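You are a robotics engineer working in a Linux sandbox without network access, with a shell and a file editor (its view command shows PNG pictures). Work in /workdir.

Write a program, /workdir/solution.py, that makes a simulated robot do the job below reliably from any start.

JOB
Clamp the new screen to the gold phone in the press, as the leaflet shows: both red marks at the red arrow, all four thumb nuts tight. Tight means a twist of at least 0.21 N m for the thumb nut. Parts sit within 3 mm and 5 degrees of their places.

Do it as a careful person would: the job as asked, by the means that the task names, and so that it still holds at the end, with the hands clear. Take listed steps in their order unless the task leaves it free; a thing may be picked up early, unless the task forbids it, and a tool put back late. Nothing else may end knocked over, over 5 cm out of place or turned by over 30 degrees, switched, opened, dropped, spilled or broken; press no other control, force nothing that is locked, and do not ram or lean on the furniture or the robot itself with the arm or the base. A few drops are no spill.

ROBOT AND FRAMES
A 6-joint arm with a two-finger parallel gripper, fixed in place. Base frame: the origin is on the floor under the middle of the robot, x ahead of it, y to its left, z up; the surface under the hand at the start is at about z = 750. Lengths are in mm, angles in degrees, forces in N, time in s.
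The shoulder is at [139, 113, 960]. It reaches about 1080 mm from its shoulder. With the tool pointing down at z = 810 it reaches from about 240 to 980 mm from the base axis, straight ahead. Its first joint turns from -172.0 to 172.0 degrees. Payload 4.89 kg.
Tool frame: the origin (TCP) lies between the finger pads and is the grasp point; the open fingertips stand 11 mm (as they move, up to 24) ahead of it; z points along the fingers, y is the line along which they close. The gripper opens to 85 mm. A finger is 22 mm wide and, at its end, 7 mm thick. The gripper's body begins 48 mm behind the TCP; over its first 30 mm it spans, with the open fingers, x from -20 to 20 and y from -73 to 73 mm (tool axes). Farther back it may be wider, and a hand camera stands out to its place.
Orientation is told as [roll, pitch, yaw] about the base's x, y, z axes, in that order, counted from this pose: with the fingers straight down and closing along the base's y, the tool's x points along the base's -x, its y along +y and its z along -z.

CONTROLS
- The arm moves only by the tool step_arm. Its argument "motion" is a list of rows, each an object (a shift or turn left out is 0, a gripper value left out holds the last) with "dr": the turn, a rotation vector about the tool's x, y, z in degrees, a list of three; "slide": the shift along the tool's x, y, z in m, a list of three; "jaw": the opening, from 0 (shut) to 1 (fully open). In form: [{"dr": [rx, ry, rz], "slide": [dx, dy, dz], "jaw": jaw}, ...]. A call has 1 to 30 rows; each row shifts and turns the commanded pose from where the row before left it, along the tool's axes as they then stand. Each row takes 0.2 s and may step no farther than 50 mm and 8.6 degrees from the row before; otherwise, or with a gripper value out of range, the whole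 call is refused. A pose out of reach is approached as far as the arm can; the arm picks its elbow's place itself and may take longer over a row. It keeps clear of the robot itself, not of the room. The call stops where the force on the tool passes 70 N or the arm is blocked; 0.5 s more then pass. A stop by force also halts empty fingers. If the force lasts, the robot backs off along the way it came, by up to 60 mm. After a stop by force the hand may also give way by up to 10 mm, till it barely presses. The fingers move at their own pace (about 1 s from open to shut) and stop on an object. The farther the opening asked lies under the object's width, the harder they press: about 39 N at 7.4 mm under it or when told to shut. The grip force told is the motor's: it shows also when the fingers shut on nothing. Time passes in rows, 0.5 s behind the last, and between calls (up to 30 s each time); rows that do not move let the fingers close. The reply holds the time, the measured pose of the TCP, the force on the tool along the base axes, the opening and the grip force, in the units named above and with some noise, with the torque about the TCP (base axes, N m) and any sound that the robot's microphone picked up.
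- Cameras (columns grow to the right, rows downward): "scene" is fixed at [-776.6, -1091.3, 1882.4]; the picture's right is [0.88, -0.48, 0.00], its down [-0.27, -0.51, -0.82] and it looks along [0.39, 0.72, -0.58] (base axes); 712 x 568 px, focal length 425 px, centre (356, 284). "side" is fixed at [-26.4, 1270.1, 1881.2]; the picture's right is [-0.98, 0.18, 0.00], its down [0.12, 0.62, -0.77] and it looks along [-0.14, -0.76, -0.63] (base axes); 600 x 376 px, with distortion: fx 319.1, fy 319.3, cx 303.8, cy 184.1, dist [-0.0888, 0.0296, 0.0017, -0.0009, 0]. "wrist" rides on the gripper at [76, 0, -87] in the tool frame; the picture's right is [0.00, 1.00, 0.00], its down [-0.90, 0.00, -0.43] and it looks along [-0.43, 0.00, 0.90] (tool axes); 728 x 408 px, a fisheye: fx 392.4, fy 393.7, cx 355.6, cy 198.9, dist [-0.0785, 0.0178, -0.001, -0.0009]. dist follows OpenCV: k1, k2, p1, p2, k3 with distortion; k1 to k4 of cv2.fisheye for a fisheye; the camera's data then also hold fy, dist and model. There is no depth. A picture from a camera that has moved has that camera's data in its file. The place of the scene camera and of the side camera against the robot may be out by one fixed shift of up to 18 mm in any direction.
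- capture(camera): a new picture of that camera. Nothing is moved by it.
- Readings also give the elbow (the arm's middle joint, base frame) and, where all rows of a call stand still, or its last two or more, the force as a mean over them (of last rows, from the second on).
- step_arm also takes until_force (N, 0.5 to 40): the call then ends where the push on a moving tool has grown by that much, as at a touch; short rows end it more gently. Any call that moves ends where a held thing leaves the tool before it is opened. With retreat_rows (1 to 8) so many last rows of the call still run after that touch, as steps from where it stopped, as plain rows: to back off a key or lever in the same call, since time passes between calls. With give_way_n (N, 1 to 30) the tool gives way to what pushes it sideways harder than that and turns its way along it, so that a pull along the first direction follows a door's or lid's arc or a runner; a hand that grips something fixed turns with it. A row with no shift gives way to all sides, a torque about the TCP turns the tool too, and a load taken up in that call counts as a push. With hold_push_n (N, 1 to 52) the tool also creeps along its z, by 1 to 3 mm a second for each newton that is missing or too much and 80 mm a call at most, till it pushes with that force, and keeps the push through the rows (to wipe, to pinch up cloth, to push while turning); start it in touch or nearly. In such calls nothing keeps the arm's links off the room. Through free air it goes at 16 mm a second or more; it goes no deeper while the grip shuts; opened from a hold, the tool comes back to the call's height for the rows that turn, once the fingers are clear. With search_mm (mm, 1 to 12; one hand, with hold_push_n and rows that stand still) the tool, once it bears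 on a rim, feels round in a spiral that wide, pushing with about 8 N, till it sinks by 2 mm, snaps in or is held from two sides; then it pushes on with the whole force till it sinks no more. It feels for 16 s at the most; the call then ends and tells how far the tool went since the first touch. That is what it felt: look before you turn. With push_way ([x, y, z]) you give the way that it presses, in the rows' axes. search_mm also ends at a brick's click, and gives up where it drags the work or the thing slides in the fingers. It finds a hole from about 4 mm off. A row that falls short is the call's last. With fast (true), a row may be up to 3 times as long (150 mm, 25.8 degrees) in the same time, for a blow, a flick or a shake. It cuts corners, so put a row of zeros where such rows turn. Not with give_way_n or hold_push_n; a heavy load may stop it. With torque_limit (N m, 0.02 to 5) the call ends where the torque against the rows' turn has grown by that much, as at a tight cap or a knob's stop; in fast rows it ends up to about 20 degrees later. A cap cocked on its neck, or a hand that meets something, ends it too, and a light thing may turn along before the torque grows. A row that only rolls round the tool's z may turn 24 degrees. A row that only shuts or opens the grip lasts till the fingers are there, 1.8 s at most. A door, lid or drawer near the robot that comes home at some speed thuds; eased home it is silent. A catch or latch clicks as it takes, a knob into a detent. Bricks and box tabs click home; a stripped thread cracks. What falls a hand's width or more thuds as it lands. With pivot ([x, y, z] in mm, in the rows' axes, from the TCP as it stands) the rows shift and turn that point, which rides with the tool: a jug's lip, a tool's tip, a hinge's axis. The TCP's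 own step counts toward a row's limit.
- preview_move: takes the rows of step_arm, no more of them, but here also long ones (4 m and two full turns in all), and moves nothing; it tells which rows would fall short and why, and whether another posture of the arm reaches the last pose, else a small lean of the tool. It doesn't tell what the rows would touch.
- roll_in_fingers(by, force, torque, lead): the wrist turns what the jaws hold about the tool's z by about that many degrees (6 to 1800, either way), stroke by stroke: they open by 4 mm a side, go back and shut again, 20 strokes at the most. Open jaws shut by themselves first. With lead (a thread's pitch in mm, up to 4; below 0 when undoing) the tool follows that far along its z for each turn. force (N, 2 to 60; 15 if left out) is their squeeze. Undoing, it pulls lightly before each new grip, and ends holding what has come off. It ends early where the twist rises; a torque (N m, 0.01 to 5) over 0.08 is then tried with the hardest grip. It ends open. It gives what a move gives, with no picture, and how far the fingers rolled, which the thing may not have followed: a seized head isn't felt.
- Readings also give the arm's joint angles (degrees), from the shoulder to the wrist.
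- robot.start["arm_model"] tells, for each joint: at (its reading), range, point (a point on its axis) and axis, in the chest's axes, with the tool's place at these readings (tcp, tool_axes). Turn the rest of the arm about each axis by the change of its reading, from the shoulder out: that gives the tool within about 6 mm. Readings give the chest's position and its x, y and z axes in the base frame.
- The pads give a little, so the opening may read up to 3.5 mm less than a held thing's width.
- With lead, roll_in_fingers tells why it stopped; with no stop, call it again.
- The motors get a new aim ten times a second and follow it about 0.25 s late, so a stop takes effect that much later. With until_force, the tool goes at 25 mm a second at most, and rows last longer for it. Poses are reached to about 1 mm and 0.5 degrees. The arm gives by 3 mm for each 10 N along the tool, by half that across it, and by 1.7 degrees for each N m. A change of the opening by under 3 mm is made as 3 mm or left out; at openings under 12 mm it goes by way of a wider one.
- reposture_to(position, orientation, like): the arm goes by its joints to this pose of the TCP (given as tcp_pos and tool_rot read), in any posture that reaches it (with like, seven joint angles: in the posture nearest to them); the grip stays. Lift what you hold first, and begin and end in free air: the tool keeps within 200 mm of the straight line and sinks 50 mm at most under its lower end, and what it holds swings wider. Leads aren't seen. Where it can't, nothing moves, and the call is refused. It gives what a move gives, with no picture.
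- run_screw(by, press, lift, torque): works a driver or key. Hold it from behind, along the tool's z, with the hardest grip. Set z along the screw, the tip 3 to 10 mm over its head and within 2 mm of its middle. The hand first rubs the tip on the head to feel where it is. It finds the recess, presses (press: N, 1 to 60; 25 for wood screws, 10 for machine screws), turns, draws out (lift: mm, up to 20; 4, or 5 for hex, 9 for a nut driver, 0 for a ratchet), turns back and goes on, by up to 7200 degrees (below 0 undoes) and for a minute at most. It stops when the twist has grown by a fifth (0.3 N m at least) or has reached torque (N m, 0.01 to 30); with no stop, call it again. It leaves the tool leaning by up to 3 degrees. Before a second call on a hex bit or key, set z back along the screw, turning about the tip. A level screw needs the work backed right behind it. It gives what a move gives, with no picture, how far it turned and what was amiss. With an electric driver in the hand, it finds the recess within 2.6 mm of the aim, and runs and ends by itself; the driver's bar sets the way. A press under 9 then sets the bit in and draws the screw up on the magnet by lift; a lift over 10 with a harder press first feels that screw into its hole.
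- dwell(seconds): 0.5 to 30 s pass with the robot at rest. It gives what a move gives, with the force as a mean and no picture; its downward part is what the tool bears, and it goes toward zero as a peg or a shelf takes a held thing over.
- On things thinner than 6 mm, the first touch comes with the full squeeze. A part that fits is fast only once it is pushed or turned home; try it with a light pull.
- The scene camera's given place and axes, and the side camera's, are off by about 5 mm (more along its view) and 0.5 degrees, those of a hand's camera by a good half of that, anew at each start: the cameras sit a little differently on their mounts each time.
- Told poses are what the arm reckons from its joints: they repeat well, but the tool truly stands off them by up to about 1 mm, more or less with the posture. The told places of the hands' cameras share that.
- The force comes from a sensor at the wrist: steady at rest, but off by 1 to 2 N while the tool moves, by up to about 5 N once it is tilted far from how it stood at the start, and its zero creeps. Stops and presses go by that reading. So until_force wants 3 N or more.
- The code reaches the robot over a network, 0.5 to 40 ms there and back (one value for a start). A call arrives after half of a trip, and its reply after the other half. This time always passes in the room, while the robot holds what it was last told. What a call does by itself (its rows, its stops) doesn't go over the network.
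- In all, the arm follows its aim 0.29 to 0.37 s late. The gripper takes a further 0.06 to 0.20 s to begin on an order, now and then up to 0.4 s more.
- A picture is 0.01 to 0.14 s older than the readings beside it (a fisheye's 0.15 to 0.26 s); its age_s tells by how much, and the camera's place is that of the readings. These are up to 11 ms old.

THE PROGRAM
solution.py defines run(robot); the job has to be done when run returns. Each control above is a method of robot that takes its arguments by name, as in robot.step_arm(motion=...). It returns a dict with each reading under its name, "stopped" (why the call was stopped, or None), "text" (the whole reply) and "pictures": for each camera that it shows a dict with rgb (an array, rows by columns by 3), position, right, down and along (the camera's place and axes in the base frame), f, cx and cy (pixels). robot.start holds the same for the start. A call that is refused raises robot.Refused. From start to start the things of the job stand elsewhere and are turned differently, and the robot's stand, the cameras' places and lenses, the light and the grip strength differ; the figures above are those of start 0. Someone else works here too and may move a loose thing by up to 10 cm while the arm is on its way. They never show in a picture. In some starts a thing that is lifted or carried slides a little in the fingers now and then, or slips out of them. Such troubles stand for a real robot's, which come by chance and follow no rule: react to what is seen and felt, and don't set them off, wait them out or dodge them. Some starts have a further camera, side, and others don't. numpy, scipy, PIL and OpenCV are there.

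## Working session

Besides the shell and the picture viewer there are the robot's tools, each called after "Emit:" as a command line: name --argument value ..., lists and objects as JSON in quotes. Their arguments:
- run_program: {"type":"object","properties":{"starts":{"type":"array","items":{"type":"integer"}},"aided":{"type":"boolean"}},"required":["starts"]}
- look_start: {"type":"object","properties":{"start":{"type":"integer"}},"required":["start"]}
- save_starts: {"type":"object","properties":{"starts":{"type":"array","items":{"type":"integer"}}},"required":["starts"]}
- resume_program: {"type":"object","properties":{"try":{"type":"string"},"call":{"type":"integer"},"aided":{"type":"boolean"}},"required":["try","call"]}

Start 0 reads:
time_s: 0.0
tcp_pos: [476.3, -127.1, 1034.2]
tool_rot: [0.0, 0.0, 0.0]
wrist_force: [0.0, 0.0, 0.0]
ft_torque: [0.0, 0.0, 0.0]
finger_gap: 85.2
grasp_force: 0.1
joint angles: [-34.9, -8.6, 0.0, 114.0, 105.4, 90.0, -34.9]
elbow: [12.1, 42.0, 1380.2]
chest position: [0.1, -0.0, 960.0]
chest axes: [[1.0, 0.0004, 0.0], [-0.0004, 1.0, 0.0], [0.0, 0.0, 1.0]]
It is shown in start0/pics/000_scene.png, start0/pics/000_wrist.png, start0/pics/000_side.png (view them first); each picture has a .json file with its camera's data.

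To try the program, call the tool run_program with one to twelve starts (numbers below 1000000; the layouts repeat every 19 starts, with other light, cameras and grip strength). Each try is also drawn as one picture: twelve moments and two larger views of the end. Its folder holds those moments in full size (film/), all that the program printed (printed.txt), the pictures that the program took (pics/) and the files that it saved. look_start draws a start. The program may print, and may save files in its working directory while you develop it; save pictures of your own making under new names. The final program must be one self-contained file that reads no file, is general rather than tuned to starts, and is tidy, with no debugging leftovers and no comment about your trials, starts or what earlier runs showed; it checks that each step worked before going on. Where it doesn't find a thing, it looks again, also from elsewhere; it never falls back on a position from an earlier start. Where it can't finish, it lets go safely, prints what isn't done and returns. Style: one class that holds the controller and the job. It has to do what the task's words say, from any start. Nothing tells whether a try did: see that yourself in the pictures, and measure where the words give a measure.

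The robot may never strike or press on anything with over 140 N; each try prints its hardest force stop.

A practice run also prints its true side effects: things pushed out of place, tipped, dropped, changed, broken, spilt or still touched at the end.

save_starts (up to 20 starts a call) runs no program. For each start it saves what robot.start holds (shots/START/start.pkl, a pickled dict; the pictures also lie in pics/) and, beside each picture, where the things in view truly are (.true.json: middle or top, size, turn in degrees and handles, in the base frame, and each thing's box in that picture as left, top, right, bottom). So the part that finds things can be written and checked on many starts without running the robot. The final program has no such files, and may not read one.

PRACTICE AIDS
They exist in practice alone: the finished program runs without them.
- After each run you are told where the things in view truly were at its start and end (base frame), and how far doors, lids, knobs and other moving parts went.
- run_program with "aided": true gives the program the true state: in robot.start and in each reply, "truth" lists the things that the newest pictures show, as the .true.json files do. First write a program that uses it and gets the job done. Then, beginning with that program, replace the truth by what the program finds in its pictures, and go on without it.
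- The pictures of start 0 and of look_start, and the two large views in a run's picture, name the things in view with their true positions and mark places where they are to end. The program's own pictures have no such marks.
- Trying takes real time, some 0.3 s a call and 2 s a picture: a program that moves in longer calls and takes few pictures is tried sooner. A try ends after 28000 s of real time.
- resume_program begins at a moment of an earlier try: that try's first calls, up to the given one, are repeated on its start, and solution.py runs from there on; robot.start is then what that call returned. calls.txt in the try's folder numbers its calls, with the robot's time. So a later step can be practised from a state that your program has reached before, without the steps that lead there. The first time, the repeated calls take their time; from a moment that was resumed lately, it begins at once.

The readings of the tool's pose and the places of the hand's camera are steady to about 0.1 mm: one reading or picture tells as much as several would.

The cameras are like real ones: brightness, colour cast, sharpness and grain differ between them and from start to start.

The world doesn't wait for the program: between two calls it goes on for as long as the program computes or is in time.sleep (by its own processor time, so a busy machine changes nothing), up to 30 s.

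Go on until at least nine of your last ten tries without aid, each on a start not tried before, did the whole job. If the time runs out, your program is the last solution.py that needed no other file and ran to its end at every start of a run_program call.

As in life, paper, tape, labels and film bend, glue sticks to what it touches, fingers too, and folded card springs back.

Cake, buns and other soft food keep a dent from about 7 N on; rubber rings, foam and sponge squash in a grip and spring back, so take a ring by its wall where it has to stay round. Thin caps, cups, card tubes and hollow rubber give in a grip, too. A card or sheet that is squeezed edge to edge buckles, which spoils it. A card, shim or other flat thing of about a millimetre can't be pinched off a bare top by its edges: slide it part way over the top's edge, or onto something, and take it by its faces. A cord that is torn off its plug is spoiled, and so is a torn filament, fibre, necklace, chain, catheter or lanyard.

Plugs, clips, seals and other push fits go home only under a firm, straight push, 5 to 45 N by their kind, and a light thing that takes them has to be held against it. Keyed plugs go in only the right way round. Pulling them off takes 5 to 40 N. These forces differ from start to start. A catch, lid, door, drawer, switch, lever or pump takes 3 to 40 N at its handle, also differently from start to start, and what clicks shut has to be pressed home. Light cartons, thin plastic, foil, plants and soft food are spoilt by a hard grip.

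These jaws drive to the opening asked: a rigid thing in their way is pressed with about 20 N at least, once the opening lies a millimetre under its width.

```bash
cd /workdir; ls -laR . | head -50; cat start0/pics/*.json; nproc; free -g; python3 -V
```

```text
.:
total 16
drwxr-xr-x  4 agent agent 4096 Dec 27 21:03 .
drwxr-xr-x 22 root  root  4096 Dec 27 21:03 ..
drwxr-xr-x  2 agent agent 4096 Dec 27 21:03 pics
drwxr-xr-x  3 agent agent 4096 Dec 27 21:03 start0

./pics:
total 8
drwxr-xr-x 2 agent agent 4096 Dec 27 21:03 .
drwxr-xr-x 4 agent agent 4096 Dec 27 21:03 ..

./start0:
total 12
drwxr-xr-x 3 agent agent 4096 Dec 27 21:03 .
drwxr-xr-x 4 agent agent 4096 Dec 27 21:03 ..
drwxr-xr-x 2 agent agent 4096 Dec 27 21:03 pics

./start0/pics:
total 1420
drwxr-xr-x 2 agent agent   4096 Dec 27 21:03 .
drwxr-xr-x 3 agent agent   4096 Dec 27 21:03 ..
-rw-r--r-- 1 agent agent    199 Jan  1  1970 000_scene.json
-rw-r--r-- 1 agent agent 664731 Jan  1  1970 000_scene.png
-rw-r--r-- 1 agent agent    275 Jan  1  1970 000_side.json
-rw-r--r-- 1 agent agent 387198 Jan  1  1970 000_side.png
-rw-r--r-- 1 agent agent    267 Jan  1  1970 000_wrist.json
-rw-r--r-- 1 agent agent 375098 Jan  1  1970 000_wrist.png
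{"position": [-776.6, -1091.3, 1882.4], "right": [0.8798, -0.4753, 0.0], "down": [-0.2747, -0.5085, -0.8161], "along": [0.3879, 0.7181, -0.5779], "f": 424.7, "cx": 356.0, "cy": 284.0, "age_s": 0.112}{"position": [-26.4, 1270.1, 1881.2], "right": [-0.9834, 0.1814, 0.0], "down": [0.115, 0.6236, -0.7733], "along": [-0.1403, -0.7604, -0.6341], "f": 319.1, "cx": 303.8, "cy": 184.1, "fy": 319.3, "dist": [-0.0888, 0.0296, 0.0017, -0.0009, 0], "model": "radial", "age_s": 0.114}{"position": [400.5, -126.9, 1120.0], "right": [0.0007, 1.0, -0.0015], "down": [0.902, 0.0, 0.4317], "along": [0.4317, -0.0015, -0.902], "f": 392.4, "cx": 355.6, "cy": 198.9, "fy": 393.7, "dist": [-0.0785, 0.0178, -0.001, -0.0009], "model": "fisheye", "age_s": 0.203}2
               total        used        free      shared  buff/cache   available
Mem:               3           0           3           0           0           3
Swap:              0           0           0
Python 3.13.15
```

View /workdir/start0/pics/000_scene.png

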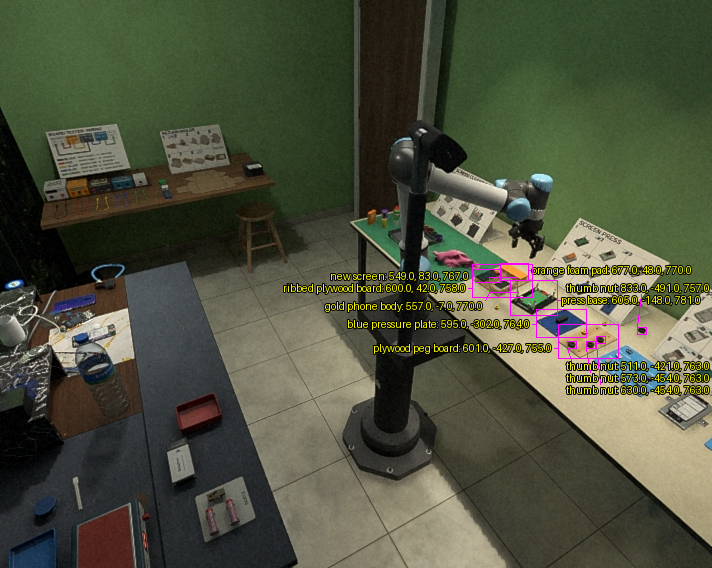

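View /workdir/start0/pics/000_wrist.png

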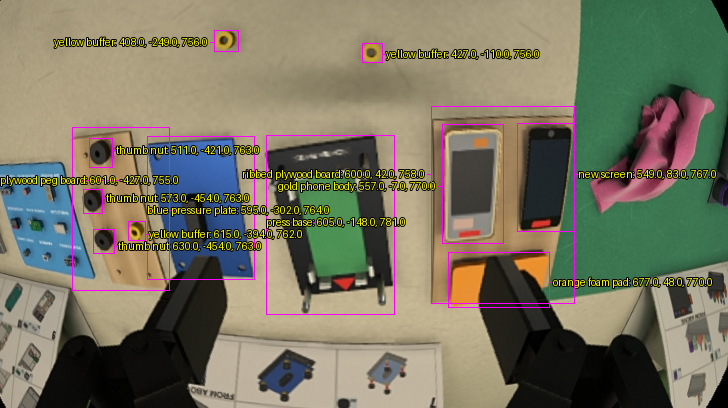

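View /workdir/start0/pics/000_side.png

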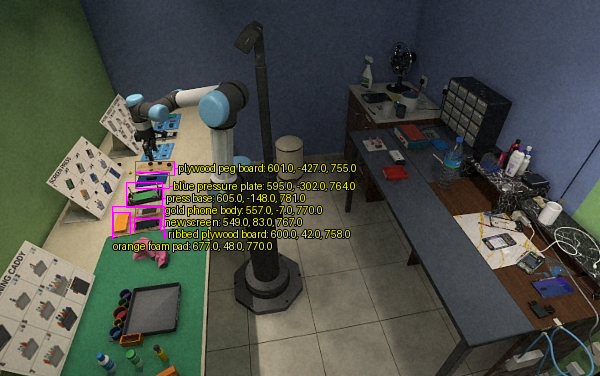

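Emit:
save_starts --starts '[0,1,2,3,4,5,6,7,8,9,10,11,12,13,14,15,16,17,18]'

```text
shots/0: start.pkl, pics/000_scene.true.json, pics/000_wrist.true.json, pics/000_side.true.json
shots/1: start.pkl, pics/000_scene.true.json, pics/000_wrist.true.json, pics/000_side.true.json
shots/2: start.pkl, pics/000_scene.true.json, pics/000_wrist.true.json, pics/000_side.true.json
shots/3: start.pkl, pics/000_scene.true.json, pics/000_wrist.true.json, pics/000_side.true.json
shots/4: start.pkl, pics/000_scene.true.json, pics/000_wrist.true.json, pics/000_side.true.json
shots/5: start.pkl, pics/000_scene.true.json, pics/000_wrist.true.json, pics/000_side.true.json
shots/6: start.pkl, pics/000_scene.true.json, pics/000_wrist.true.json, pics/000_side.true.json
shots/7: start.pkl, pics/000_scene.true.json, pics/000_wrist.true.json, pics/000_side.true.json
shots/8: start.pkl, pics/000_scene.true.json, pics/000_wrist.true.json, pics/000_side.true.json
shots/9: start.pkl, pics/000_scene.true.json, pics/000_wrist.true.json, pics/000_side.true.json
shots/10: start.pkl, pics/000_scene.true.json, pics/000_wrist.true.json, pics/000_side.true.json
shots/11: start.pkl, pics/000_scene.true.json, pics/000_wrist.true.json, pics/000_side.true.json
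shots/12: start.pkl, pics/000_scene.true.json, pics/000_wrist.true.json, pics/000_side.true.json
shots/13: start.pkl, pics/000_scene.true.json, pics/000_wrist.true.json, pics/000_side.true.json
shots/14: start.pkl, pics/000_scene.true.json, pics/000_wrist.true.json, pics/000_side.true.json
shots/15: start.pkl, pics/000_scene.true.json, pics/000_wrist.true.json, pics/000_side.true.json
shots/16: start.pkl, pics/000_scene.true.json, pics/000_wrist.true.json, pics/000_side.true.json
shots/17: start.pkl, pics/000_scene.true.json, pics/000_wrist.true.json, pics/000_side.true.json
shots/18: start.pkl, pics/000_scene.true.json, pics/000_wrist.true.json, pics/000_side.true.json
```

```bash
cd /workdir; ls -R shots | head -40; cat shots/0/pics/*wrist*.true.json
```

```text
shots:
0
1
10
11
12
13
14
15
16
17
18
2
3
4
5
6
7
8
9

shots/0:
pics
start.pkl

shots/0/pics:
000_scene.json
000_scene.png
000_scene.true.json
000_side.json
000_side.png
000_side.true.json
000_wrist.json
000_wrist.png
000_wrist.true.json

shots/1:
pics
start.pkl

{"time_s": 0.0, "things": [{"name": "press base", "centre": [605.0, -148.0, 781.0], "size": [110.0, 180.0, 61.0], "yaw": -82.0, "tilt": 0, "foot_top_z": [750.0, 811.0], "box": [266, 135, 394, 314]}, {"name": "gold phone body", "centre": [557.0, -7.0, 770.0], "size": [59.0, 124.0, 9.0], "yaw": -85.0, "tilt": 0, "foot_top_z": [766.0, 775.0], "box": [442, 124, 503, 243]}, {"name": "new screen", "centre": [549.0, 83.0, 767.0], "size": [55.0, 120.0, 3.0], "yaw": -85.0, "tilt": 0, "foot_top_z": [766.0, 769.0], "box": [517, 123, 574, 231]}, {"name": "orange foam pad", "centre": [677.0, 48.0, 770.0], "size": [59.0, 124.0, 8.0], "yaw": 5.0, "tilt": 0, "foot_top_z": [766.0, 774.0], "box": [448, 252, 549, 307]}, {"name": "blue pressure plate", "centre": [595.0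, -302.0, 764.0], "size": [106.0, 172.0, 28.0], "yaw": -90.0, "tilt": 0, "foot_top_z": [750.0, 778.0], "box": [147, 136, 254, 279]}, {"name": "yellow buffer", "centre": [615.0, -394.0, 762.0], "size": [18.0, 18.0, 12.0], "yaw": -26.0, "tilt": 0, "foot_top_z": [756.0, 768.0], "box": [128, 221, 145, 240]}, {"name": "yellow buffer", "centre": [427.0, -110.0, 756.0], "size": [18.0, 18.0, 12.0], "yaw": 132.0, "tilt": 0, "foot_top_z": [750.0, 762.0], "box": [362, 43, 382, 62]}, {"name": "yellow buffer", "centre": [408.0, -249.0, 756.0], "size": [18.0, 18.0, 12.0], "yaw": 0.0, "tilt": 0, "foot_top_z": [750.0, 762.0], "box": [214, 30, 238, 51]}, {"name": "thumb nut", "centre": [511.0, -421.0, 763.0], "size": [28.0, 28.0, 15.0], "yaw": 89.0, "tilt": 0, "foot_top_z": [756.0, 771.0], "box": [89, 138, 112, 167]}, {"name": "thumb nut", "centre": [573.0, -454.0, 763.0], "size": [28.0, 28.0, 15.0], "yaw": -90.0, "tilt": 0, "foot_top_z": [756.0, 771.0], "box": [83, 189, 102, 213]}, {"name": "thumb nut", "centre": [630.0, -454.0, 763.0], "size": [28.0, 28.0, 15.0], "yaw": -90.0, "tilt": 0, "foot_top_z": [756.0, 771.0], "box": [93, 229, 114, 253]}, {"name": "thumb nut", "centre": [833.0, -491.0, 757.0], "size": [28.0, 28.0, 15.0], "yaw": -172.0, "tilt": 0, "foot_top_z": [750.0, 765.0]}, {"name": "ribbed plywood board", "centre": [600.0, 42.0, 758.0], "size": [164.0, 230.0, 16.0], "yaw": -85.0, "tilt": 0, "foot_top_z": [750.0, 766.0], "box": [431, 106, 574, 303]}, {"name": "plywood peg board", "centre": [601.0, -427.0, 755.0], "size": [100.0, 216.0, 11.0], "yaw": -90.0, "tilt": 0, "foot_top_z": [750.0, 761.0], "box": [72, 127, 169, 290]}]}
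```

```bash
cd /workdir; cat > lst.py <<'E'
import json,pickle,glob,sys
for s in range(19):
    st=pickle.load(open(f'shots/{s}/start.pkl','rb'))
    th={}
    for f in glob.glob(f'shots/{s}/pics/*.true.json'):
        for t in json.load(open(f))['things']:
            th[(t['name'],tuple(t['centre']))]=t
    print('==',s,st['tcp_pos'],st['tool_rot'],list(st['pictures']), st['chest position'] if 'chest position' in st else '')
    for k in sorted(th): 
        t=th[k]; print('   ',t['name'],t['centre'],t['size'],t['yaw'],t['tilt'], [x for x in t if x not in('name','centre','size','yaw','tilt','foot_top_z','box')])
st=pickle.load(open(f'shots/0/start.pkl','rb'))
for k,v in st.items():
    if k!='pictures': print(k,v)
print({k:v for k,v in st['pictures']['wrist'].items() if k!='rgb'})
E
python3 lst.py > lst.txt; head -75 lst.txt; tail -22 lst.txt; grep == lst.txt
```

```text
== 0 [476.3, -127.1, 1034.2] [0.0, 0.0, 0.0] ['scene', 'wrist', 'side'] [0.1, -0.0, 960.0]
    blue pressure plate [595.0, -302.0, 764.0] [106.0, 172.0, 28.0] -90.0 0 []
    gold phone body [557.0, -7.0, 770.0] [59.0, 124.0, 9.0] -85.0 0 []
    new screen [549.0, 83.0, 767.0] [55.0, 120.0, 3.0] -85.0 0 []
    orange foam pad [677.0, 48.0, 770.0] [59.0, 124.0, 8.0] 5.0 0 []
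    plywood peg board [601.0, -427.0, 755.0] [100.0, 216.0, 11.0] -90.0 0 []
    press base [605.0, -148.0, 781.0] [110.0, 180.0, 61.0] -82.0 0 []
    ribbed plywood board [600.0, 42.0, 758.0] [164.0, 230.0, 16.0] -85.0 0 []
    thumb nut [511.0, -421.0, 763.0] [28.0, 28.0, 15.0] 89.0 0 []
    thumb nut [573.0, -454.0, 763.0] [28.0, 28.0, 15.0] -90.0 0 []
    thumb nut [630.0, -454.0, 763.0] [28.0, 28.0, 15.0] -90.0 0 []
    thumb nut [833.0, -491.0, 757.0] [28.0, 28.0, 15.0] -172.0 0 []
    yellow buffer [408.0, -249.0, 756.0] [18.0, 18.0, 12.0] 0.0 0 []
    yellow buffer [427.0, -110.0, 756.0] [18.0, 18.0, 12.0] 132.0 0 []
    yellow buffer [615.0, -394.0, 762.0] [18.0, 18.0, 12.0] -26.0 0 []
== 1 [482.5, -110.3, 1043.7] [-0.1, -0.1, 0.2] ['scene', 'wrist', 'side'] [0.0, -0.0, 960.1]
    blue pressure plate [558.0, -390.0, 764.0] [106.0, 172.0, 28.0] -88.0 0 []
    gold phone body [462.0, -115.0, 770.0] [59.0, 124.0, 9.0] -88.0 0 []
    new screen [459.0, -25.0, 767.0] [55.0, 120.0, 3.0] -88.0 0 []
    orange foam pad [585.0, -65.0, 770.0] [59.0, 124.0, 8.0] 2.0 0 []
== 0 [476.3, -127.1, 1034.2] [0.0, 0.0, 0.0] ['scene', 'wrist', 'side'] [0.1, -0.0, 960.0]
    blue pressure plate [595.0, -302.0, 764.0] [106.0, 172.0, 28.0] -90.0 0 []
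    gold phone body [557.0, -7.0, 770.0] [59.0, 124.0, 9.0] -85.0 0 []
    new screen [549.0, 83.0, 767.0] [55.0, 120.0, 3.0] -85.0 0 []
    orange foam pad [677.0, 48.0, 770.0] [59.0, 124.0, 8.0] 5.0 0 []
    plywood peg board [601.0, -427.0, 755.0] [100.0, 216.0, 11.0] -90.0 0 []
    press base [605.0, -148.0, 781.0] [110.0, 180.0, 61.0] -82.0 0 []
    ribbed plywood board [600.0, 42.0, 758.0] [164.0, 230.0, 16.0] -85.0 0 []
    thumb nut [511.0, -421.0, 763.0] [28.0, 28.0, 15.0] 89.0 0 []
    thumb nut [573.0, -454.0, 763.0] [28.0, 28.0, 15.0] -90.0 0 []
    thumb nut [630.0, -454.0, 763.0] [28.0, 28.0, 15.0] -90.0 0 []
    thumb nut [833.0, -491.0, 757.0] [28.0, 28.0, 15.0] -172.0 0 []
    yellow buffer [408.0, -249.0, 756.0] [18.0, 18.0, 12.0] 0.0 0 []
    yellow buffer [427.0, -110.0, 756.0] [18.0, 18.0, 12.0] 132.0 0 []
    yellow buffer [615.0, -394.0, 762.0] [18.0, 18.0, 12.0] -26.0 0 []
== 1 [482.5, -110.3, 1043.7] [-0.1, -0.1, 0.2] ['scene', 'wrist', 'side'] [0.0, -0.0, 960.1]
    blue pressure plate [558.0, -390.0, 764.0] [106.0, 172.0, 28.0] -88.0 0 []
    gold phone body [462.0, -115.0, 770.0] [59.0, 124.0, 9.0] -88.0 0 []
    new screen [459.0, -25.0, 767.0] [55.0, 120.0, 3.0] -88.0 0 []
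    orange foam pad [585.0, -65.0, 770.0] [59.0, 124.0, 8.0] 2.0 0 []
== 0 [476.3, -127.1, 1034.2] [0.0, 0.0, 0.0] ['scene', 'wrist', 'side'] [0.1, -0.0, 960.0]
== 1 [482.5, -110.3, 1043.7] [-0.1, -0.1, 0.2] ['scene', 'wrist', 'side'] [0.0, -0.0, 960.1]Traceback (most recent call last):
  File "/workdir/lst.py", line 10, in <module>
    t=th[k]; print('   ',t['name'],t['centre'],t['size'],t['yaw'],t['tilt'], [x for x in t if x not in('name','centre','size','yaw','tilt','foot_top_z','box')])
                                               ~^^^^^^^^
KeyError: 'size'
```

```bash
cd /workdir; cat > mont.py <<'E'
import sys,cv2,numpy as np
def mont(files,cols,out,scale=1.0):
    ims=[cv2.imread(f) for f in files]
    ims=[cv2.resize(i,None,fx=scale,fy=scale,interpolation=cv2.INTER_AREA if scale<1 else cv2.INTER_CUBIC) for i in ims]
    h=max(i.shape[0] for i in ims); w=max(i.shape[1] for i in ims)
    rows=(len(ims)+cols-1)//cols
    M=np.zeros((rows*h,cols*w,3),np.uint8)
    for k,i in enumerate(ims):
        M[k//cols*h:k//cols*h+i.shape[0],k%cols*w:k%cols*w+i.shape[1]]=i
    cv2.imwrite(out,M)
if __name__=='__main__':
    mont(sys.argv[4:],int(sys.argv[1]),sys.argv[3],float(sys.argv[2]))
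E
mkdir -p v; python3 mont.py 3 0.9 v/m.png shots/{1..12}/pics/000_wrist.png
```

```text
(no output)
```

View /workdir/v/m.png

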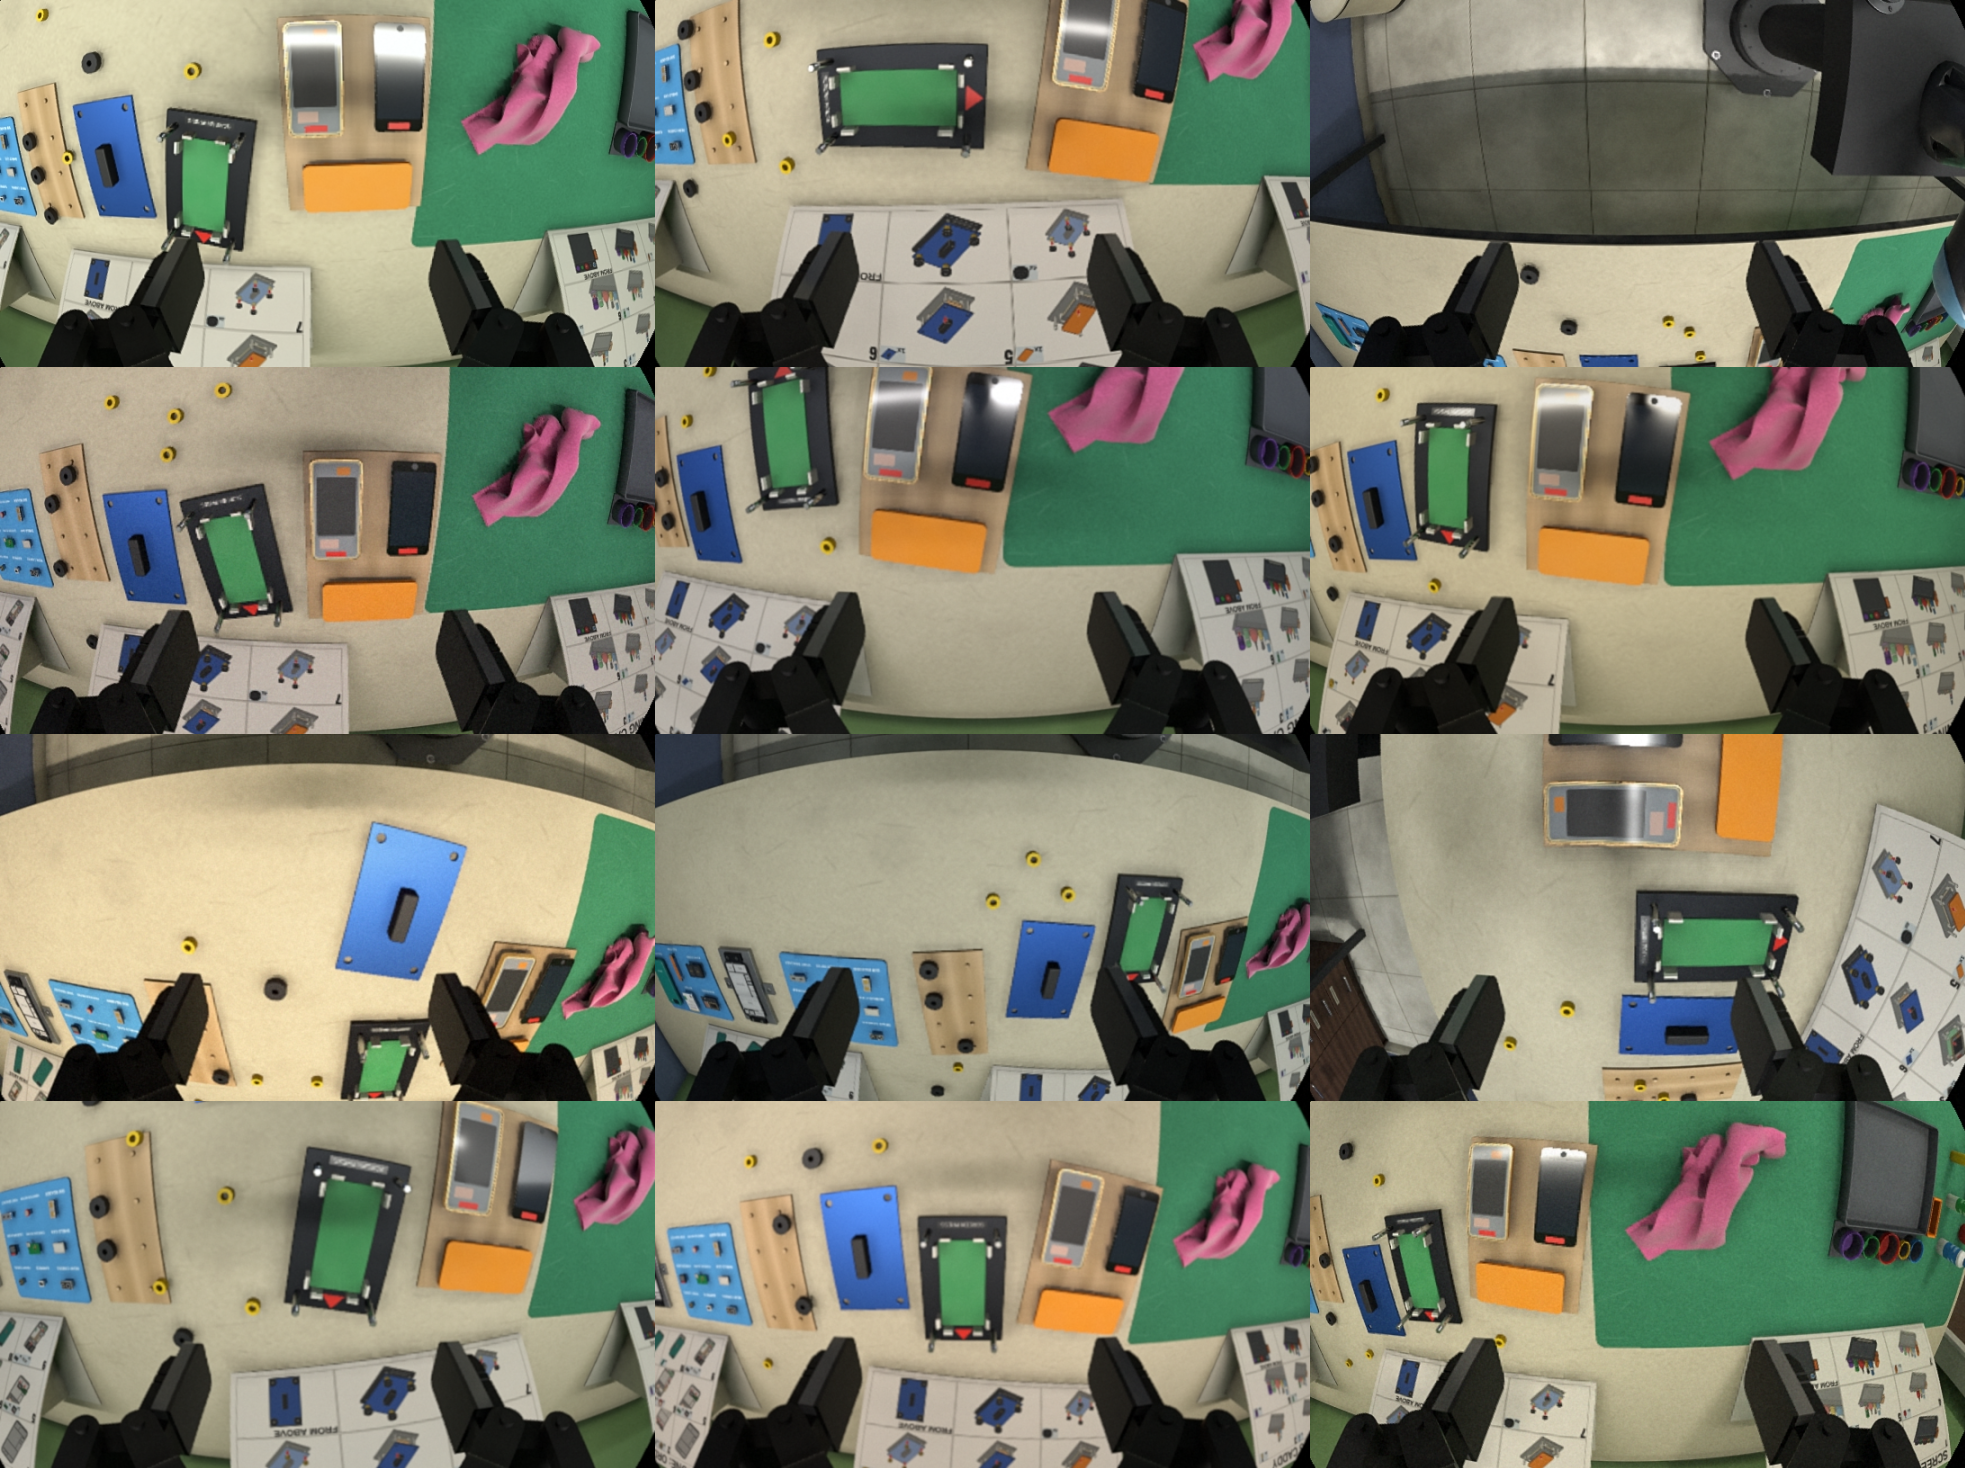

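```bash
cd /workdir; cat > lst.py <<'E'
import json,pickle,glob,sys
for s in range(19):
    st=pickle.load(open(f'shots/{s}/start.pkl','rb'))
    th={}
    for f in glob.glob(f'shots/{s}/pics/*.true.json'):
        for t in json.load(open(f))['things']:
            th[(t['name'],tuple(t.get('centre',t.get('top',[]))))]=t
    print('==',s,st['tcp_pos'],st['tool_rot'],list(st['pictures']),st['arm_model']['joints'][0]['point'] if 'joints' in st['arm_model'] else '')
    d={}
    for k in sorted(th): 
        t=th[k]
        if 'size' not in t: print('   ??',t); continue
        c=[int(x) for x in t['centre']]
        d.setdefault(t['name'].split()[-1] if 'board' not in t['name'] else t['name'].split()[0],[]).append(f"{c[0]},{c[1]},{c[2]}"+(f"@{int(t['yaw'])}" if t['size'][0]>30 else '')+(f" T{t['tilt']}" if t['tilt'] else ''))
    print('    '+'; '.join(k+' '+' | '.join(v) for k,v in d.items()))
st=pickle.load(open(f'shots/0/start.pkl','rb'))
for k,v in st.items():
    if k!='pictures': print(k,v)
print({k:v for k,v in st['pictures']['wrist'].items() if k!='rgb'})
E
python3 lst.py
```

```text
== 0 [476.3, -127.1, 1034.2] [0.0, 0.0, 0.0] ['scene', 'wrist', 'side'] 
    plate 595,-302,764@-90; body 557,-7,770@-85; screen 549,83,767@-85; pad 677,48,770@5; plywood 601,-427,755@-90; base 605,-148,781@-82; ribbed 600,42,758@-85; nut 511,-421,763 | 573,-454,763 | 630,-454,763 | 833,-491,757; buffer 408,-249,756 | 427,-110,756 | 615,-394,762
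== 1 [482.5, -110.3, 1043.7] [-0.1, -0.1, 0.2] ['scene', 'wrist', 'side'] 
   ?? {'name': 'pink cloth', 'centre': [445.0, 158.0, 772.0], 'corners': [[367.0, 180.0, 780.0], [507.0, 58.0, 751.0], [549.0, 89.0, 751.0], [403.0, 258.0, 751.0]], 'top_z': 821.0, 'own_corners': [[403.0, 258.0, 751.0], [405.0, 172.0, 751.0], [507.0, 58.0, 751.0], [511.0, 188.0, 751.0]], 'lies_open': 0.24, 'box': [445, 228, 495, 252]}
    plate 558,-390,764@-88; body 462,-115,770@-88; screen 459,-25,767@-88; pad 585,-65,770@2; base 589,-249,781@-100; leaflet 813,-330,883@-90; ribbed 507,-68,758@-88; nut 420,-396,757 | 516,-555,763 | 573,-555,763 | 647,-553,763; buffer 269,-399,756 | 332,-495,756 | 449,-251,756 | 547,-472,759 T28
== 2 [587.8, 6.5, 1019.0] [0.0, 0.0, 0.0] ['scene', 'wrist', 'side'] 
    plate 342,-161,764@138; body 510,114,770@-95; screen 518,204,767@-95; pad 638,147,770@-5; plywood 551,-327,755@-90; base 585,-73,781@-2; leaflet 808,-21,883@-88; ribbed 561,154,758@-95; nut 460,-376,763 | 533,-369,763 | 579,-354,763 | 697,-440,757; buffer 436,-13,756 | 507,-223,756 | 621,-311,762 | 662,-224,756
== 3 [89.3, -454.2, 1042.4] [0.0, 0.0, 0.0] ['scene', 'wrist', 'side'] 
    plate 626,-490,764@-86; body 539,-193,770@-83; screen 528,-103,767@-83; pad 658,-132,770@7; base 665,-345,781@-88; nut 338,-599,757 | 452,-555,757 | 680,-654,763 | 720,-582,763; buffer 437,-395,756 | 468,-358,756 | 543,-328,756 | 624,-615,762
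== 4 [462.4, -190.1, 1070.8] [-0.1, 0.1, 0.0] ['scene', 'wrist', 'side'] 
   ?? {'name': 'pink cloth', 'centre': [445.0, 108.0, 772.0], 'corners': [[367.0, 130.0, 780.0], [507.0, 8.0, 751.0], [549.0, 39.0, 751.0], [403.0, 208.0, 751.0]], 'top_z': 821.0, 'own_corners': [[403.0, 208.0, 751.0], [405.0, 122.0, 751.0], [507.0, 8.0, 751.0], [511.0, 138.0, 751.0]], 'lies_open': 0.24, 'box': [451, 214, 486, 233]}
    plate 584,-433,764@-90; body 525,-168,770@-89; screen 524,-78,767@-89; pad 650,-121,770@1; base 593,-291,781@-81; ribbed 572,-122,758@-89; nut 461,-541,763 | 501,-590,763 | 611,-612,763 | 770,-605,757; buffer 374,-451,756 | 382,-295,756 | 406,-357,756 | 453,-370,756
== 5 [610.5, 33.2, 1024.7] [0.0, 0.1, 0.1] ['scene', 'wrist', 'side'] 
   ?? {'name': 'pink cloth', 'centre': [495.0, 208.0, 772.0], 'corners': [[417.0, 230.0, 780.0], [557.0, 108.0, 751.0], [599.0, 139.0, 751.0], [453.0, 308.0, 751.0]], 'top_z': 821.0, 'own_corners': [[453.0, 308.0, 751.0], [455.0, 222.0, 751.0], [557.0, 108.0, 751.0], [561.0, 238.0, 751.0]], 'lies_open': 0.24, 'box': [434, 214, 483, 244]}
    plate 647,-354,764@-91; body 565,-45,770@-99; screen 578,44,767@-99; pad 695,-20,770@-9; base 565,-179,781@91; ribbed 618,-8,758@-99; nut 378,-341,757 | 587,-447,764 T3 | 630,-504,763 | 659,-456,763; buffer 444,-477,756 | 456,-310,756 | 515,-366,756 | 706,-145,756
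== 6 [530.4, -125.3, 1036.7] [0.0, 0.1, 0.0] ['scene', 'wrist', 'side'] 
   ?? {'name': 'pink cloth', 'centre': [445.0, 58.0, 772.0], 'corners': [[367.0, 80.0, 780.0], [507.0, -42.0, 751.0], [549.0, -11.0, 751.0], [403.0, 158.0, 751.0]], 'top_z': 821.0, 'own_corners': [[403.0, 158.0, 751.0], [405.0, 72.0, 751.0], [507.0, -42.0, 751.0], [511.0, 88.0, 751.0]], 'lies_open': 0.24, 'box': [468, 173, 527, 232]}
    plate 569,-481,764@-90; body 507,-199,770@-97; screen 518,-110,767@-97; pad 636,-169,770@-7; base 540,-342,781@-100; ribbed 559,-160,758@-97; nut 488,-630,763 | 545,-630,763 | 625,-608,763 | 731,-686,757; buffer 368,-678,756 | 374,-758,756 | 419,-445,756 | 694,-404,756
== 7 [314.0, -341.2, 1003.3] [0.0, 0.1, 0.2] ['scene', 'wrist', 'side'] 
    plate 390,-254,764@79; body 505,-93,770@-97; screen 516,-4,767@-97; pad 635,-64,770@-7; plywood 601,-527,755@-90; base 640,-248,781@-92; nut 492,-393,757 | 573,-554,763 | 641,-550,764 T3 | 671,-494,763; buffer 435,-493,756 | 681,-344,756 | 682,-438,756 | 782,-563,756
== 8 [321.4, -478.9, 1086.2] [0.1, 0.1, 0.0] ['scene', 'wrist', 'side'] 
    plate 549,-369,764@-95; body 540,-105,770@-82; screen 528,-16,767@-82; pad 658,-43,770@8; plywood 614,-511,755@-87; base 479,-233,781@-90; reader 561,-641,765; nut 531,-543,763 | 588,-539,763 | 688,-493,763 | 837,-552,757; buffer 372,-406,756 | 419,-357,756 | 429,-455,756 | 759,-509,756
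== 9 [232.2, 474.5, 999.6] [0.0, 0.0, 0.0] ['scene', 'wrist', 'side'] 
   ?? {'name': 'pink cloth', 'centre': [-58.0, 445.0, 772.0], 'corners': [[-80.0, 367.0, 780.0], [42.0, 507.0, 751.0], [12.0, 549.0, 751.0], [-158.0, 403.0, 751.0]], 'top_z': 821.0, 'own_corners': [[-158.0, 403.0, 751.0], [-72.0, 405.0, 751.0], [42.0, 507.0, 751.0], [-87.0, 511.0, 751.0]], 'lies_open': 0.24, 'box': [135, 351, 186, 392]}
    plate 479,554,764@-3; body 205,464,770@-2; screen 115,466,767@-2; pad 163,590,770@88; base 342,575,781@-1; leaflet 386,846,883@-4; ribbed 161,512,758@-2; nut 534,689,757 | 641,577,763 | 659,489,763 | 715,418,757; buffer 444,402,756 | 518,309,756 | 597,497,762 | 635,535,762
== 10 [531.0, -183.6, 1030.9] [-0.1, 0.0, 0.1] ['scene', 'wrist', 'side'] 
    plate 357,-232,764@-176; body 473,-18,770@-94; screen 480,71,767@-94; pad 601,17,770@-4; plywood 547,-423,755@-90; base 570,-156,781@-99; leaflet 832,-86,883@-82; ribbed 524,23,758@-94; nut 377,-454,757 | 518,-449,763 | 575,-450,763 | 705,-364,757; buffer 444,-388,762 | 521,-283,756 | 626,-378,762 | 656,-263,756
== 11 [447.1, -329.3, 1087.7] [-0.1, 0.0, -0.1] ['scene', 'wrist', 'side'] 
    plate 531,-475,764@-88; body 482,-211,770@-98; screen 495,-121,767@-98; pad 612,-184,770@-8; base 572,-344,781@-90; ribbed 535,-173,758@-98; nut 397,-535,757 | 481,-593,763 | 607,-582,763 | 792,-557,757; buffer 386,-643,756 | 391,-443,756 | 738,-706,756 | 839,-564,756
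== 12 [549.3, 112.1, 1093.1] [0.0, -0.1, 0.1] ['scene', 'wrist', 'side'] 
   ?? {'name': 'pink cloth', 'centre': [545.0, 208.0, 772.0], 'corners': [[467.0, 230.0, 780.0], [607.0, 108.0, 751.0], [649.0, 139.0, 751.0], [503.0, 308.0, 751.0]], 'top_z': 821.0, 'own_corners': [[503.0, 308.0, 751.0], [505.0, 222.0, 751.0], [607.0, 108.0, 751.0], [611.0, 238.0, 751.0]], 'lies_open': 0.24, 'box': [439, 236, 488, 257]}
    plate 701,-338,764@-89; body 549,-59,770@-99; screen 562,30,767@-99; pad 679,-33,770@-9; base 658,-200,781@-90; ribbed 602,-21,758@-99; nut 450,-333,757 | 541,-499,763 | 632,-451,763 | 763,-507,757; buffer 511,-259,756 | 778,-84,756 | 842,-414,756 | 882,-514,756
== 13 [181.1, -399.2, 1059.8] [0.0, 0.0, 0.0] ['scene', 'wrist', 'side'] 
    plate 613,-437,764@-90; body 536,-150,770@-82; screen 523,-61,767@-82; pad 653,-88,770@8; base 635,-306,781@-95; nut 411,-677,757 | 562,-528,763 | 597,-600,763 | 781,-639,757; buffer 355,-471,756 | 446,-368,756 | 459,-424,756 | 543,-603,762
== 14 [493.0, -229.8, 1015.1] [-0.1, 0.1, -0.1] ['scene', 'wrist', 'side'] 
   ?? {'name': 'pink cloth', 'centre': [495.0, 108.0, 772.0], 'corners': [[417.0, 130.0, 780.0], [557.0, 8.0, 751.0], [599.0, 39.0, 751.0], [453.0, 208.0, 751.0]], 'top_z': 821.0, 'own_corners': [[453.0, 208.0, 751.0], [455.0, 122.0, 751.0], [557.0, 8.0, 751.0], [561.0, 138.0, 751.0]], 'lies_open': 0.24, 'box': [437, 235, 486, 255]}
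    plate 401,-353,764@-108; body 508,-148,770@-95; screen 516,-58,767@-95; pad 636,-115,770@-5; base 629,-296,781@-87; leaflet 868,-339,883@-94; ribbed 559,-107,758@-95; nut 450,-558,757 | 573,-604,763 | 630,-604,763 | 698,-607,764 T3; buffer 356,-599,756 | 638,-479,756 | 663,-546,762 | 778,-651,756
== 15 [365.6, -229.4, 1020.4] [0.1, 0.0, -0.1] ['scene', 'wrist', 'side'] 
    plate 649,-351,764@-89; body 620,-62,770@-78; screen 601,26,767@-78; pad 733,8,770@12; base 678,-187,781@-92; nut 495,-544,757 | 589,-508,763 | 686,-521,763 | 801,-525,757; buffer 515,-301,756 | 548,-220,756 | 576,-443,762 | 775,-367,756
== 16 [286.5, -399.6, 1022.5] [0.0, 0.0, 0.1] ['scene', 'wrist', 'side'] 
    plate 584,-315,764@-148; body 577,-154,770@-87; screen 572,-64,767@-87; pad 699,-101,770@3; plywood 609,-538,755@-90; base 398,-180,781@11; reader 561,-641,765; nut 509,-507,764 T3 | 580,-565,763 | 637,-565,763 | 716,-443,757; buffer 403,-400,756 | 460,-532,756 | 804,-564,756 | 846,-527,756
== 17 [245.8, -410.5, 998.7] [0.0, 0.0, 0.0] ['scene', 'wrist', 'side'] 
    plate 558,-390,764@-88; body 470,-128,770@-93; screen 475,-38,767@-93; pad 598,-89,770@-3; plywood 551,-527,755@-90; base 551,-252,781@-88; nut 337,-519,757 | 523,-554,763 | 581,-469,760 T29 | 699,-493,757; buffer 329,-574,756 | 402,-299,756 | 702,-190,756 | 772,-572,756
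== 18 [400.6, -477.2, 1060.4] [0.0, 0.0, 0.1] ['scene', 'wrist', 'side'] 
    plate 560,-402,764@-90; body 451,-86,770@-102; screen 470,2,767@-102; pad 582,-68,770@-12; plywood 551,-527,755@-90; base 587,-241,781@-98; can 567,-643,764; reader 511,-641,765; nut 466,-554,763 | 523,-569,764 T3 | 643,-541,764 T3 | 692,-481,757; buffer 328,-368,756 | 372,-264,756 | 422,-559,756 | 543,-491,762
stopped None
text time_s: 0.0
tcp_pos: [476.3, -127.1, 1034.2]
tool_rot: [0.0, 0.0, 0.0]
wrist_force: [0.0, 0.0, 0.0]
ft_torque: [0.0, 0.0, 0.0]
finger_gap: 85.2
grasp_force: 0.1
joint angles: [-34.9, -8.6, 0.0, 114.0, 105.4, 90.0, -34.9]
elbow: [12.1, 42.0, 1380.2]
chest position: [0.1, -0.0, 960.0]
chest axes: [[1.0, 0.0004, 0.0], [-0.0004, 1.0, 0.0], [0.0, 0.0, 1.0]]
time_s 0.0
tcp_pos [476.3, -127.1, 1034.2]
tool_rot [0.0, 0.0, 0.0]
wrist_force [0.0, 0.0, 0.0]
ft_torque [0.0, 0.0, 0.0]
finger_gap 85.2
grasp_force 0.1
joint angles [-34.9, -8.6, 0.0, 114.0, 105.4, 90.0, -34.9]
elbow [12.1, 42.0, 1380.2]
chest position [0.1, -0.0, 960.0]
chest axes [[1.0, 0.0004, 0.0], [-0.0004, 1.0, 0.0], [0.0, 0.0, 1.0]]
arm_model {'at': [-34.91, -8.61, 0.0, 114.0, 105.42, 90.04, -34.87], 'range': [[-170.0, 170.0], [-95.0, 112.0], [0.0, 0.0], [2.0, 164.0], [-66.0, 273.0], [-170.0, 170.0], [-175.0, 175.0]], 'point': [[60.0, 0.0, 0.0], [139.0, 113.2, 0.0], [139.0, 113.2, 0.0], [11.8, 42.2, 420.2], [321.7, -174.1, 316.1], [394.4, -70.0, 316.1], [476.4, -127.3, 216.2]], 'axis': [[0.0, 0.0, 1.0], [0.5723, 0.82, 0.0], [0.0, 0.0, 0.0], [0.5723, 0.82, 0.0], [-0.5723, -0.82, 0.0], [-0.82, 0.5723, -0.0005], [0.0, -0.0009, -1.0]], 'slides': [False, False, False, False, False, False, False], 'tcp': [476.4, -127.4, 74.2], 'tool_axes': [[-1.0, 0.0008, 0.0], [0.0008, 1.0, -0.0009], [0.0, -0.0009, -1.0]]}
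{'position': array([ 400.5, -126.9, 1120. ]), 'right': array([ 7.0e-04,  1.0e+00, -1.5e-03]), 'down': array([0.902 , 0.    , 0.4317]), 'along': array([ 0.4317, -0.0015, -0.902 ]), 'f': 392.4, 'cx': 355.6, 'cy': 198.9, 'fy': 393.7, 'dist': array([-0.0785,  0.0178, -0.001 , -0.0009]), 'model': 'fisheye', 'age_s': 0.203}
```

```bash
cd /workdir; cat > base.py <<'E'
import numpy as np, cv2, time
from scipy.spatial.transform import Rotation as Rot
DOWN=np.diag([-1.,1.,-1.])
def ori(roll,pitch,yaw): return Rot.from_euler('xyz',[roll,pitch,yaw],degrees=True).as_matrix()@DOWN
class Arm:
    def __init__(s,robot):
        s.r=robot; s.take(robot.start)
    def take(s,rep):
        s.rep=rep
        if 'tcp_pos' in rep:
            s.p=np.array(rep['tcp_pos'],float); s.R=ori(*rep['tool_rot'])
        return rep
    def rows(s,p,R,step=40,turn=8,jaw=None):
        p=np.array(p,float)
        rv=Rot.from_matrix(s.R.T@R).as_rotvec()
        n=int(max(1,np.ceil(np.linalg.norm(p-s.p)/step),np.ceil(np.degrees(np.linalg.norm(rv))/turn)))
        out=[];Rc=s.R
        for i in range(n):
            row={'dr':list(np.degrees(rv)/n),'slide':list(Rc.T@(p-s.p)/n/1000)}
            if jaw is not None: row['jaw']=jaw/85
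            out.append(row); Rc=Rc@Rot.from_rotvec(rv/n).as_matrix()
        return out
    def go(s,p,R=None,step=40,turn=8,jaw=None,**kw):
        R=s.R if R is None else R
        rows=s.rows(p,R,step,turn,jaw)
        for i in range(0,len(rows),30):
            s.take(s.r.step_arm(motion=rows[i:i+30],**kw))
            if s.rep['stopped']: break
        print('go',np.round(p,1),'->',s.rep['tcp_pos'],s.rep['tool_rot'],s.rep['wrist_force'],s.rep['finger_gap'],s.rep['stopped'],'t',s.rep['time_s'],list(s.rep.get('pictures',{})))
        return s.rep
    def cam(s,c,R):
        return s.go(np.array(c)-R@np.array([76,0,-87.]),R)
    def snap(s,c='wrist'):
        return s.r.capture(camera=c)
E
cat > ex1.py <<'E'
def run(robot):
    import os
    print(os.getcwd(),os.listdir('.'),os.path.exists('/workdir/base.py'))
    a=Arm(robot)
    a.cam([560,-170,1060],ori(0,-25,0)); print(a.rep['text']); r=a.snap(); print(r['text'], list(r))
    for y in (-90,-250):
        a.cam([640,y,1020],ori(0,-38,0)); a.snap()
        a.cam([620,y,940],ori(0,-35,0)); a.snap()
        a.cam([600,y,1020],ori(0,-38,0))
    a.cam([560,-148,1000],ori(0,15,0)); a.snap()
    a.cam([520,-148,950],ori(0,0,0)); a.snap()
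    a.cam([500,40,950],ori(0,0,0)); a.snap()
    a.cam([520,-300,950],ori(0,0,0)); a.snap()
    a.cam([520,-430,930],ori(0,0,0)); a.snap()
E
cat base.py ex1.py > solution.py
```

```text
(no output)
```

Emit:
run_program --starts '[0]'

```text
start 0: the program ran to its end; ended at 19 s after 22 calls; force stops 0; side effects: none; picture: runs/002_start0/film.png
truly, at the start (base frame, mm): press base middle [605.0, -148.0, 781.0], turned -82.0 degrees; gold phone body middle [557.0, -7.0, 770.0], turned -85.0 degrees; new screen middle [549.0, 83.0, 767.0], turned -85.0 degrees; orange foam pad middle [677.0, 48.0, 770.0], turned 5.0 degrees; blue pressure plate middle [595.0, -302.0, 764.0], turned -90.0 degrees; yellow buffer middle [615.0, -394.0, 762.0], turned -26.0 degrees; yellow buffer middle [427.0, -110.0, 756.0], turned 132.0 degrees; yellow buffer middle [408.0, -249.0, 756.0], turned 0.0 degrees; thumb nut middle [511.0, -421.0, 763.0], turned 89.0 degrees; thumb nut middle [573.0, -454.0, 763.0], turned -90.0 degrees; thumb nut middle [630.0, -454.0, 763.0], turned -90.0 degrees; thumb nut middle [833.0, -491.0, 757.0], turned -172.0 degrees; ribbed plywood board middle [600.0, 42.0, 758.0], turned -85.0 degrees; plywood peg board middle [601.0, -427.0, 755.0], turned -90.0 degrees
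truly, at the end (base frame, mm): press base middle [605.0, -148.0, 781.0], turned -82.0 degrees; gold phone body middle [557.0, -7.0, 770.0], turned -85.0 degrees; new screen middle [549.0, 83.0, 767.0], turned -85.0 degrees; orange foam pad middle [677.0, 48.0, 770.0], turned 5.0 degrees; blue pressure plate middle [595.0, -302.0, 764.0], turned -90.0 degrees; yellow buffer middle [740.0, -394.0, 756.0], turned -109.0 degrees; yellow buffer middle [615.0, -394.0, 762.0], turned -26.0 degrees; yellow buffer middle [408.0, -249.0, 756.0], turned 0.0 degrees; thumb nut middle [511.0, -421.0, 763.0], turned 89.0 degrees; thumb nut middle [573.0, -454.0, 763.0], turned -90.0 degrees; thumb nut middle [630.0, -454.0, 763.0], turned -90.0 degrees; thumb nut middle [833.0, -491.0, 757.0], turned -172.0 degrees; plywood peg board middle [601.0, -427.0, 755.0], turned -90.0 degrees; shield can middle [617.0, -543.0, 764.0], turned -92.0 degrees; sim reader middle [561.0, -541.0, 765.0], turned -92.0 degrees; rear camera middle [673.0, -545.0, 766.0], turned -92.0 degrees
/workdir/runs/002_start0 ['.link', 'solution.py', 'printed.txt', 'pics'] True
go [ 665.6 -170.  1013.3] -> [665.8, -170.4, 1013.2] [0.2, -24.7, -0.2] [0.4, -1.2, -1.2] 85.2 None t 1.7 []
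time_s: 1.7
tcp_pos: [665.8, -170.4, 1013.2]
tool_rot: [0.2, -24.7, -0.2]
wrist_force: [0.4, -1.2, -1.2]
ft_torque: [0.16, -0.03, 0.06]
finger_gap: 85.2
grasp_force: 0.2
joint angles: [-33.3, 10.1, 0.0, 107.4, 138.5, 76.7, -30.6]
elbow: [125.9, -35.0, 1377.9]
joints allow a turn about the tool's z of: [200.0, -140.0]
chest position: [0.2, -0.0, 960.0]
chest axes: [[1.0, 0.0, -0.0001], [0.0, 1.0, 0.0], [0.0001, 0.0, 1.0]]
taken ['stopped', 'text', 'taken', 'pictures']
go [753.5 -90.  998.2] -> [753.1, -90.2, 998.4] [-0.3, -38.1, 0.1] [0.2, -1.6, -1.8] 85.2 None t 3.0 []
go [732.2 -90.  912.3] -> [733.1, -90.0, 912.3] [0.1, -35.5, 0.3] [0.0, -1.3, -1.1] 85.2 None t 4.2 []
go [713.5 -90.  998.2] -> [713.2, -89.9, 998.2] [0.1, -37.7, -0.2] [0.5, -1.2, -1.9] 85.2 None t 5.5 []
go [ 753.5 -250.   998.2] -> [753.7, -250.3, 999.0] [-0.1, -38.0, 0.0] [0.3, -1.7, -1.4] 85.2 None t 7.1 []
go [ 732.2 -250.   912.3] -> [732.1, -249.6, 911.9] [-0.4, -35.0, 0.2] [-0.4, -0.9, -0.9] 85.2 None t 8.4 []
go [ 713.5 -250.   998.2] -> [713.9, -250.3, 998.2] [0.6, -37.9, -0.5] [0.0, -1.0, -1.5] 85.2 None t 9.7 []
go [ 610.9 -148.   896.3] -> [610.0, -148.5, 896.5] [-0.4, 15.2, 0.0] [-0.1, 0.7, 0.4] 85.2 None t 11.7 []
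go [ 596. -148.  863.] -> [596.6, -148.3, 862.4] [0.2, -0.2, 0.1] [-0.2, 0.0, 0.0] 85.2 None t 12.8 []
go [576.  40. 863.] -> [575.7, 40.6, 863.1] [0.0, -0.2, 0.1] [-0.2, -0.2, 0.1] 85.2 None t 14.5 []
go [ 596. -300.  863.] -> [595.5, -299.8, 863.0] [0.0, 0.0, 0.1] [-0.6, 0.6, 0.0] 85.2 None t 17.9 []
go [ 596. -430.  843.] -> [595.2, -429.5, 842.8] [0.1, 0.0, -0.4] [0.1, 0.9, -0.7] 85.2 None t 19.3 []
```

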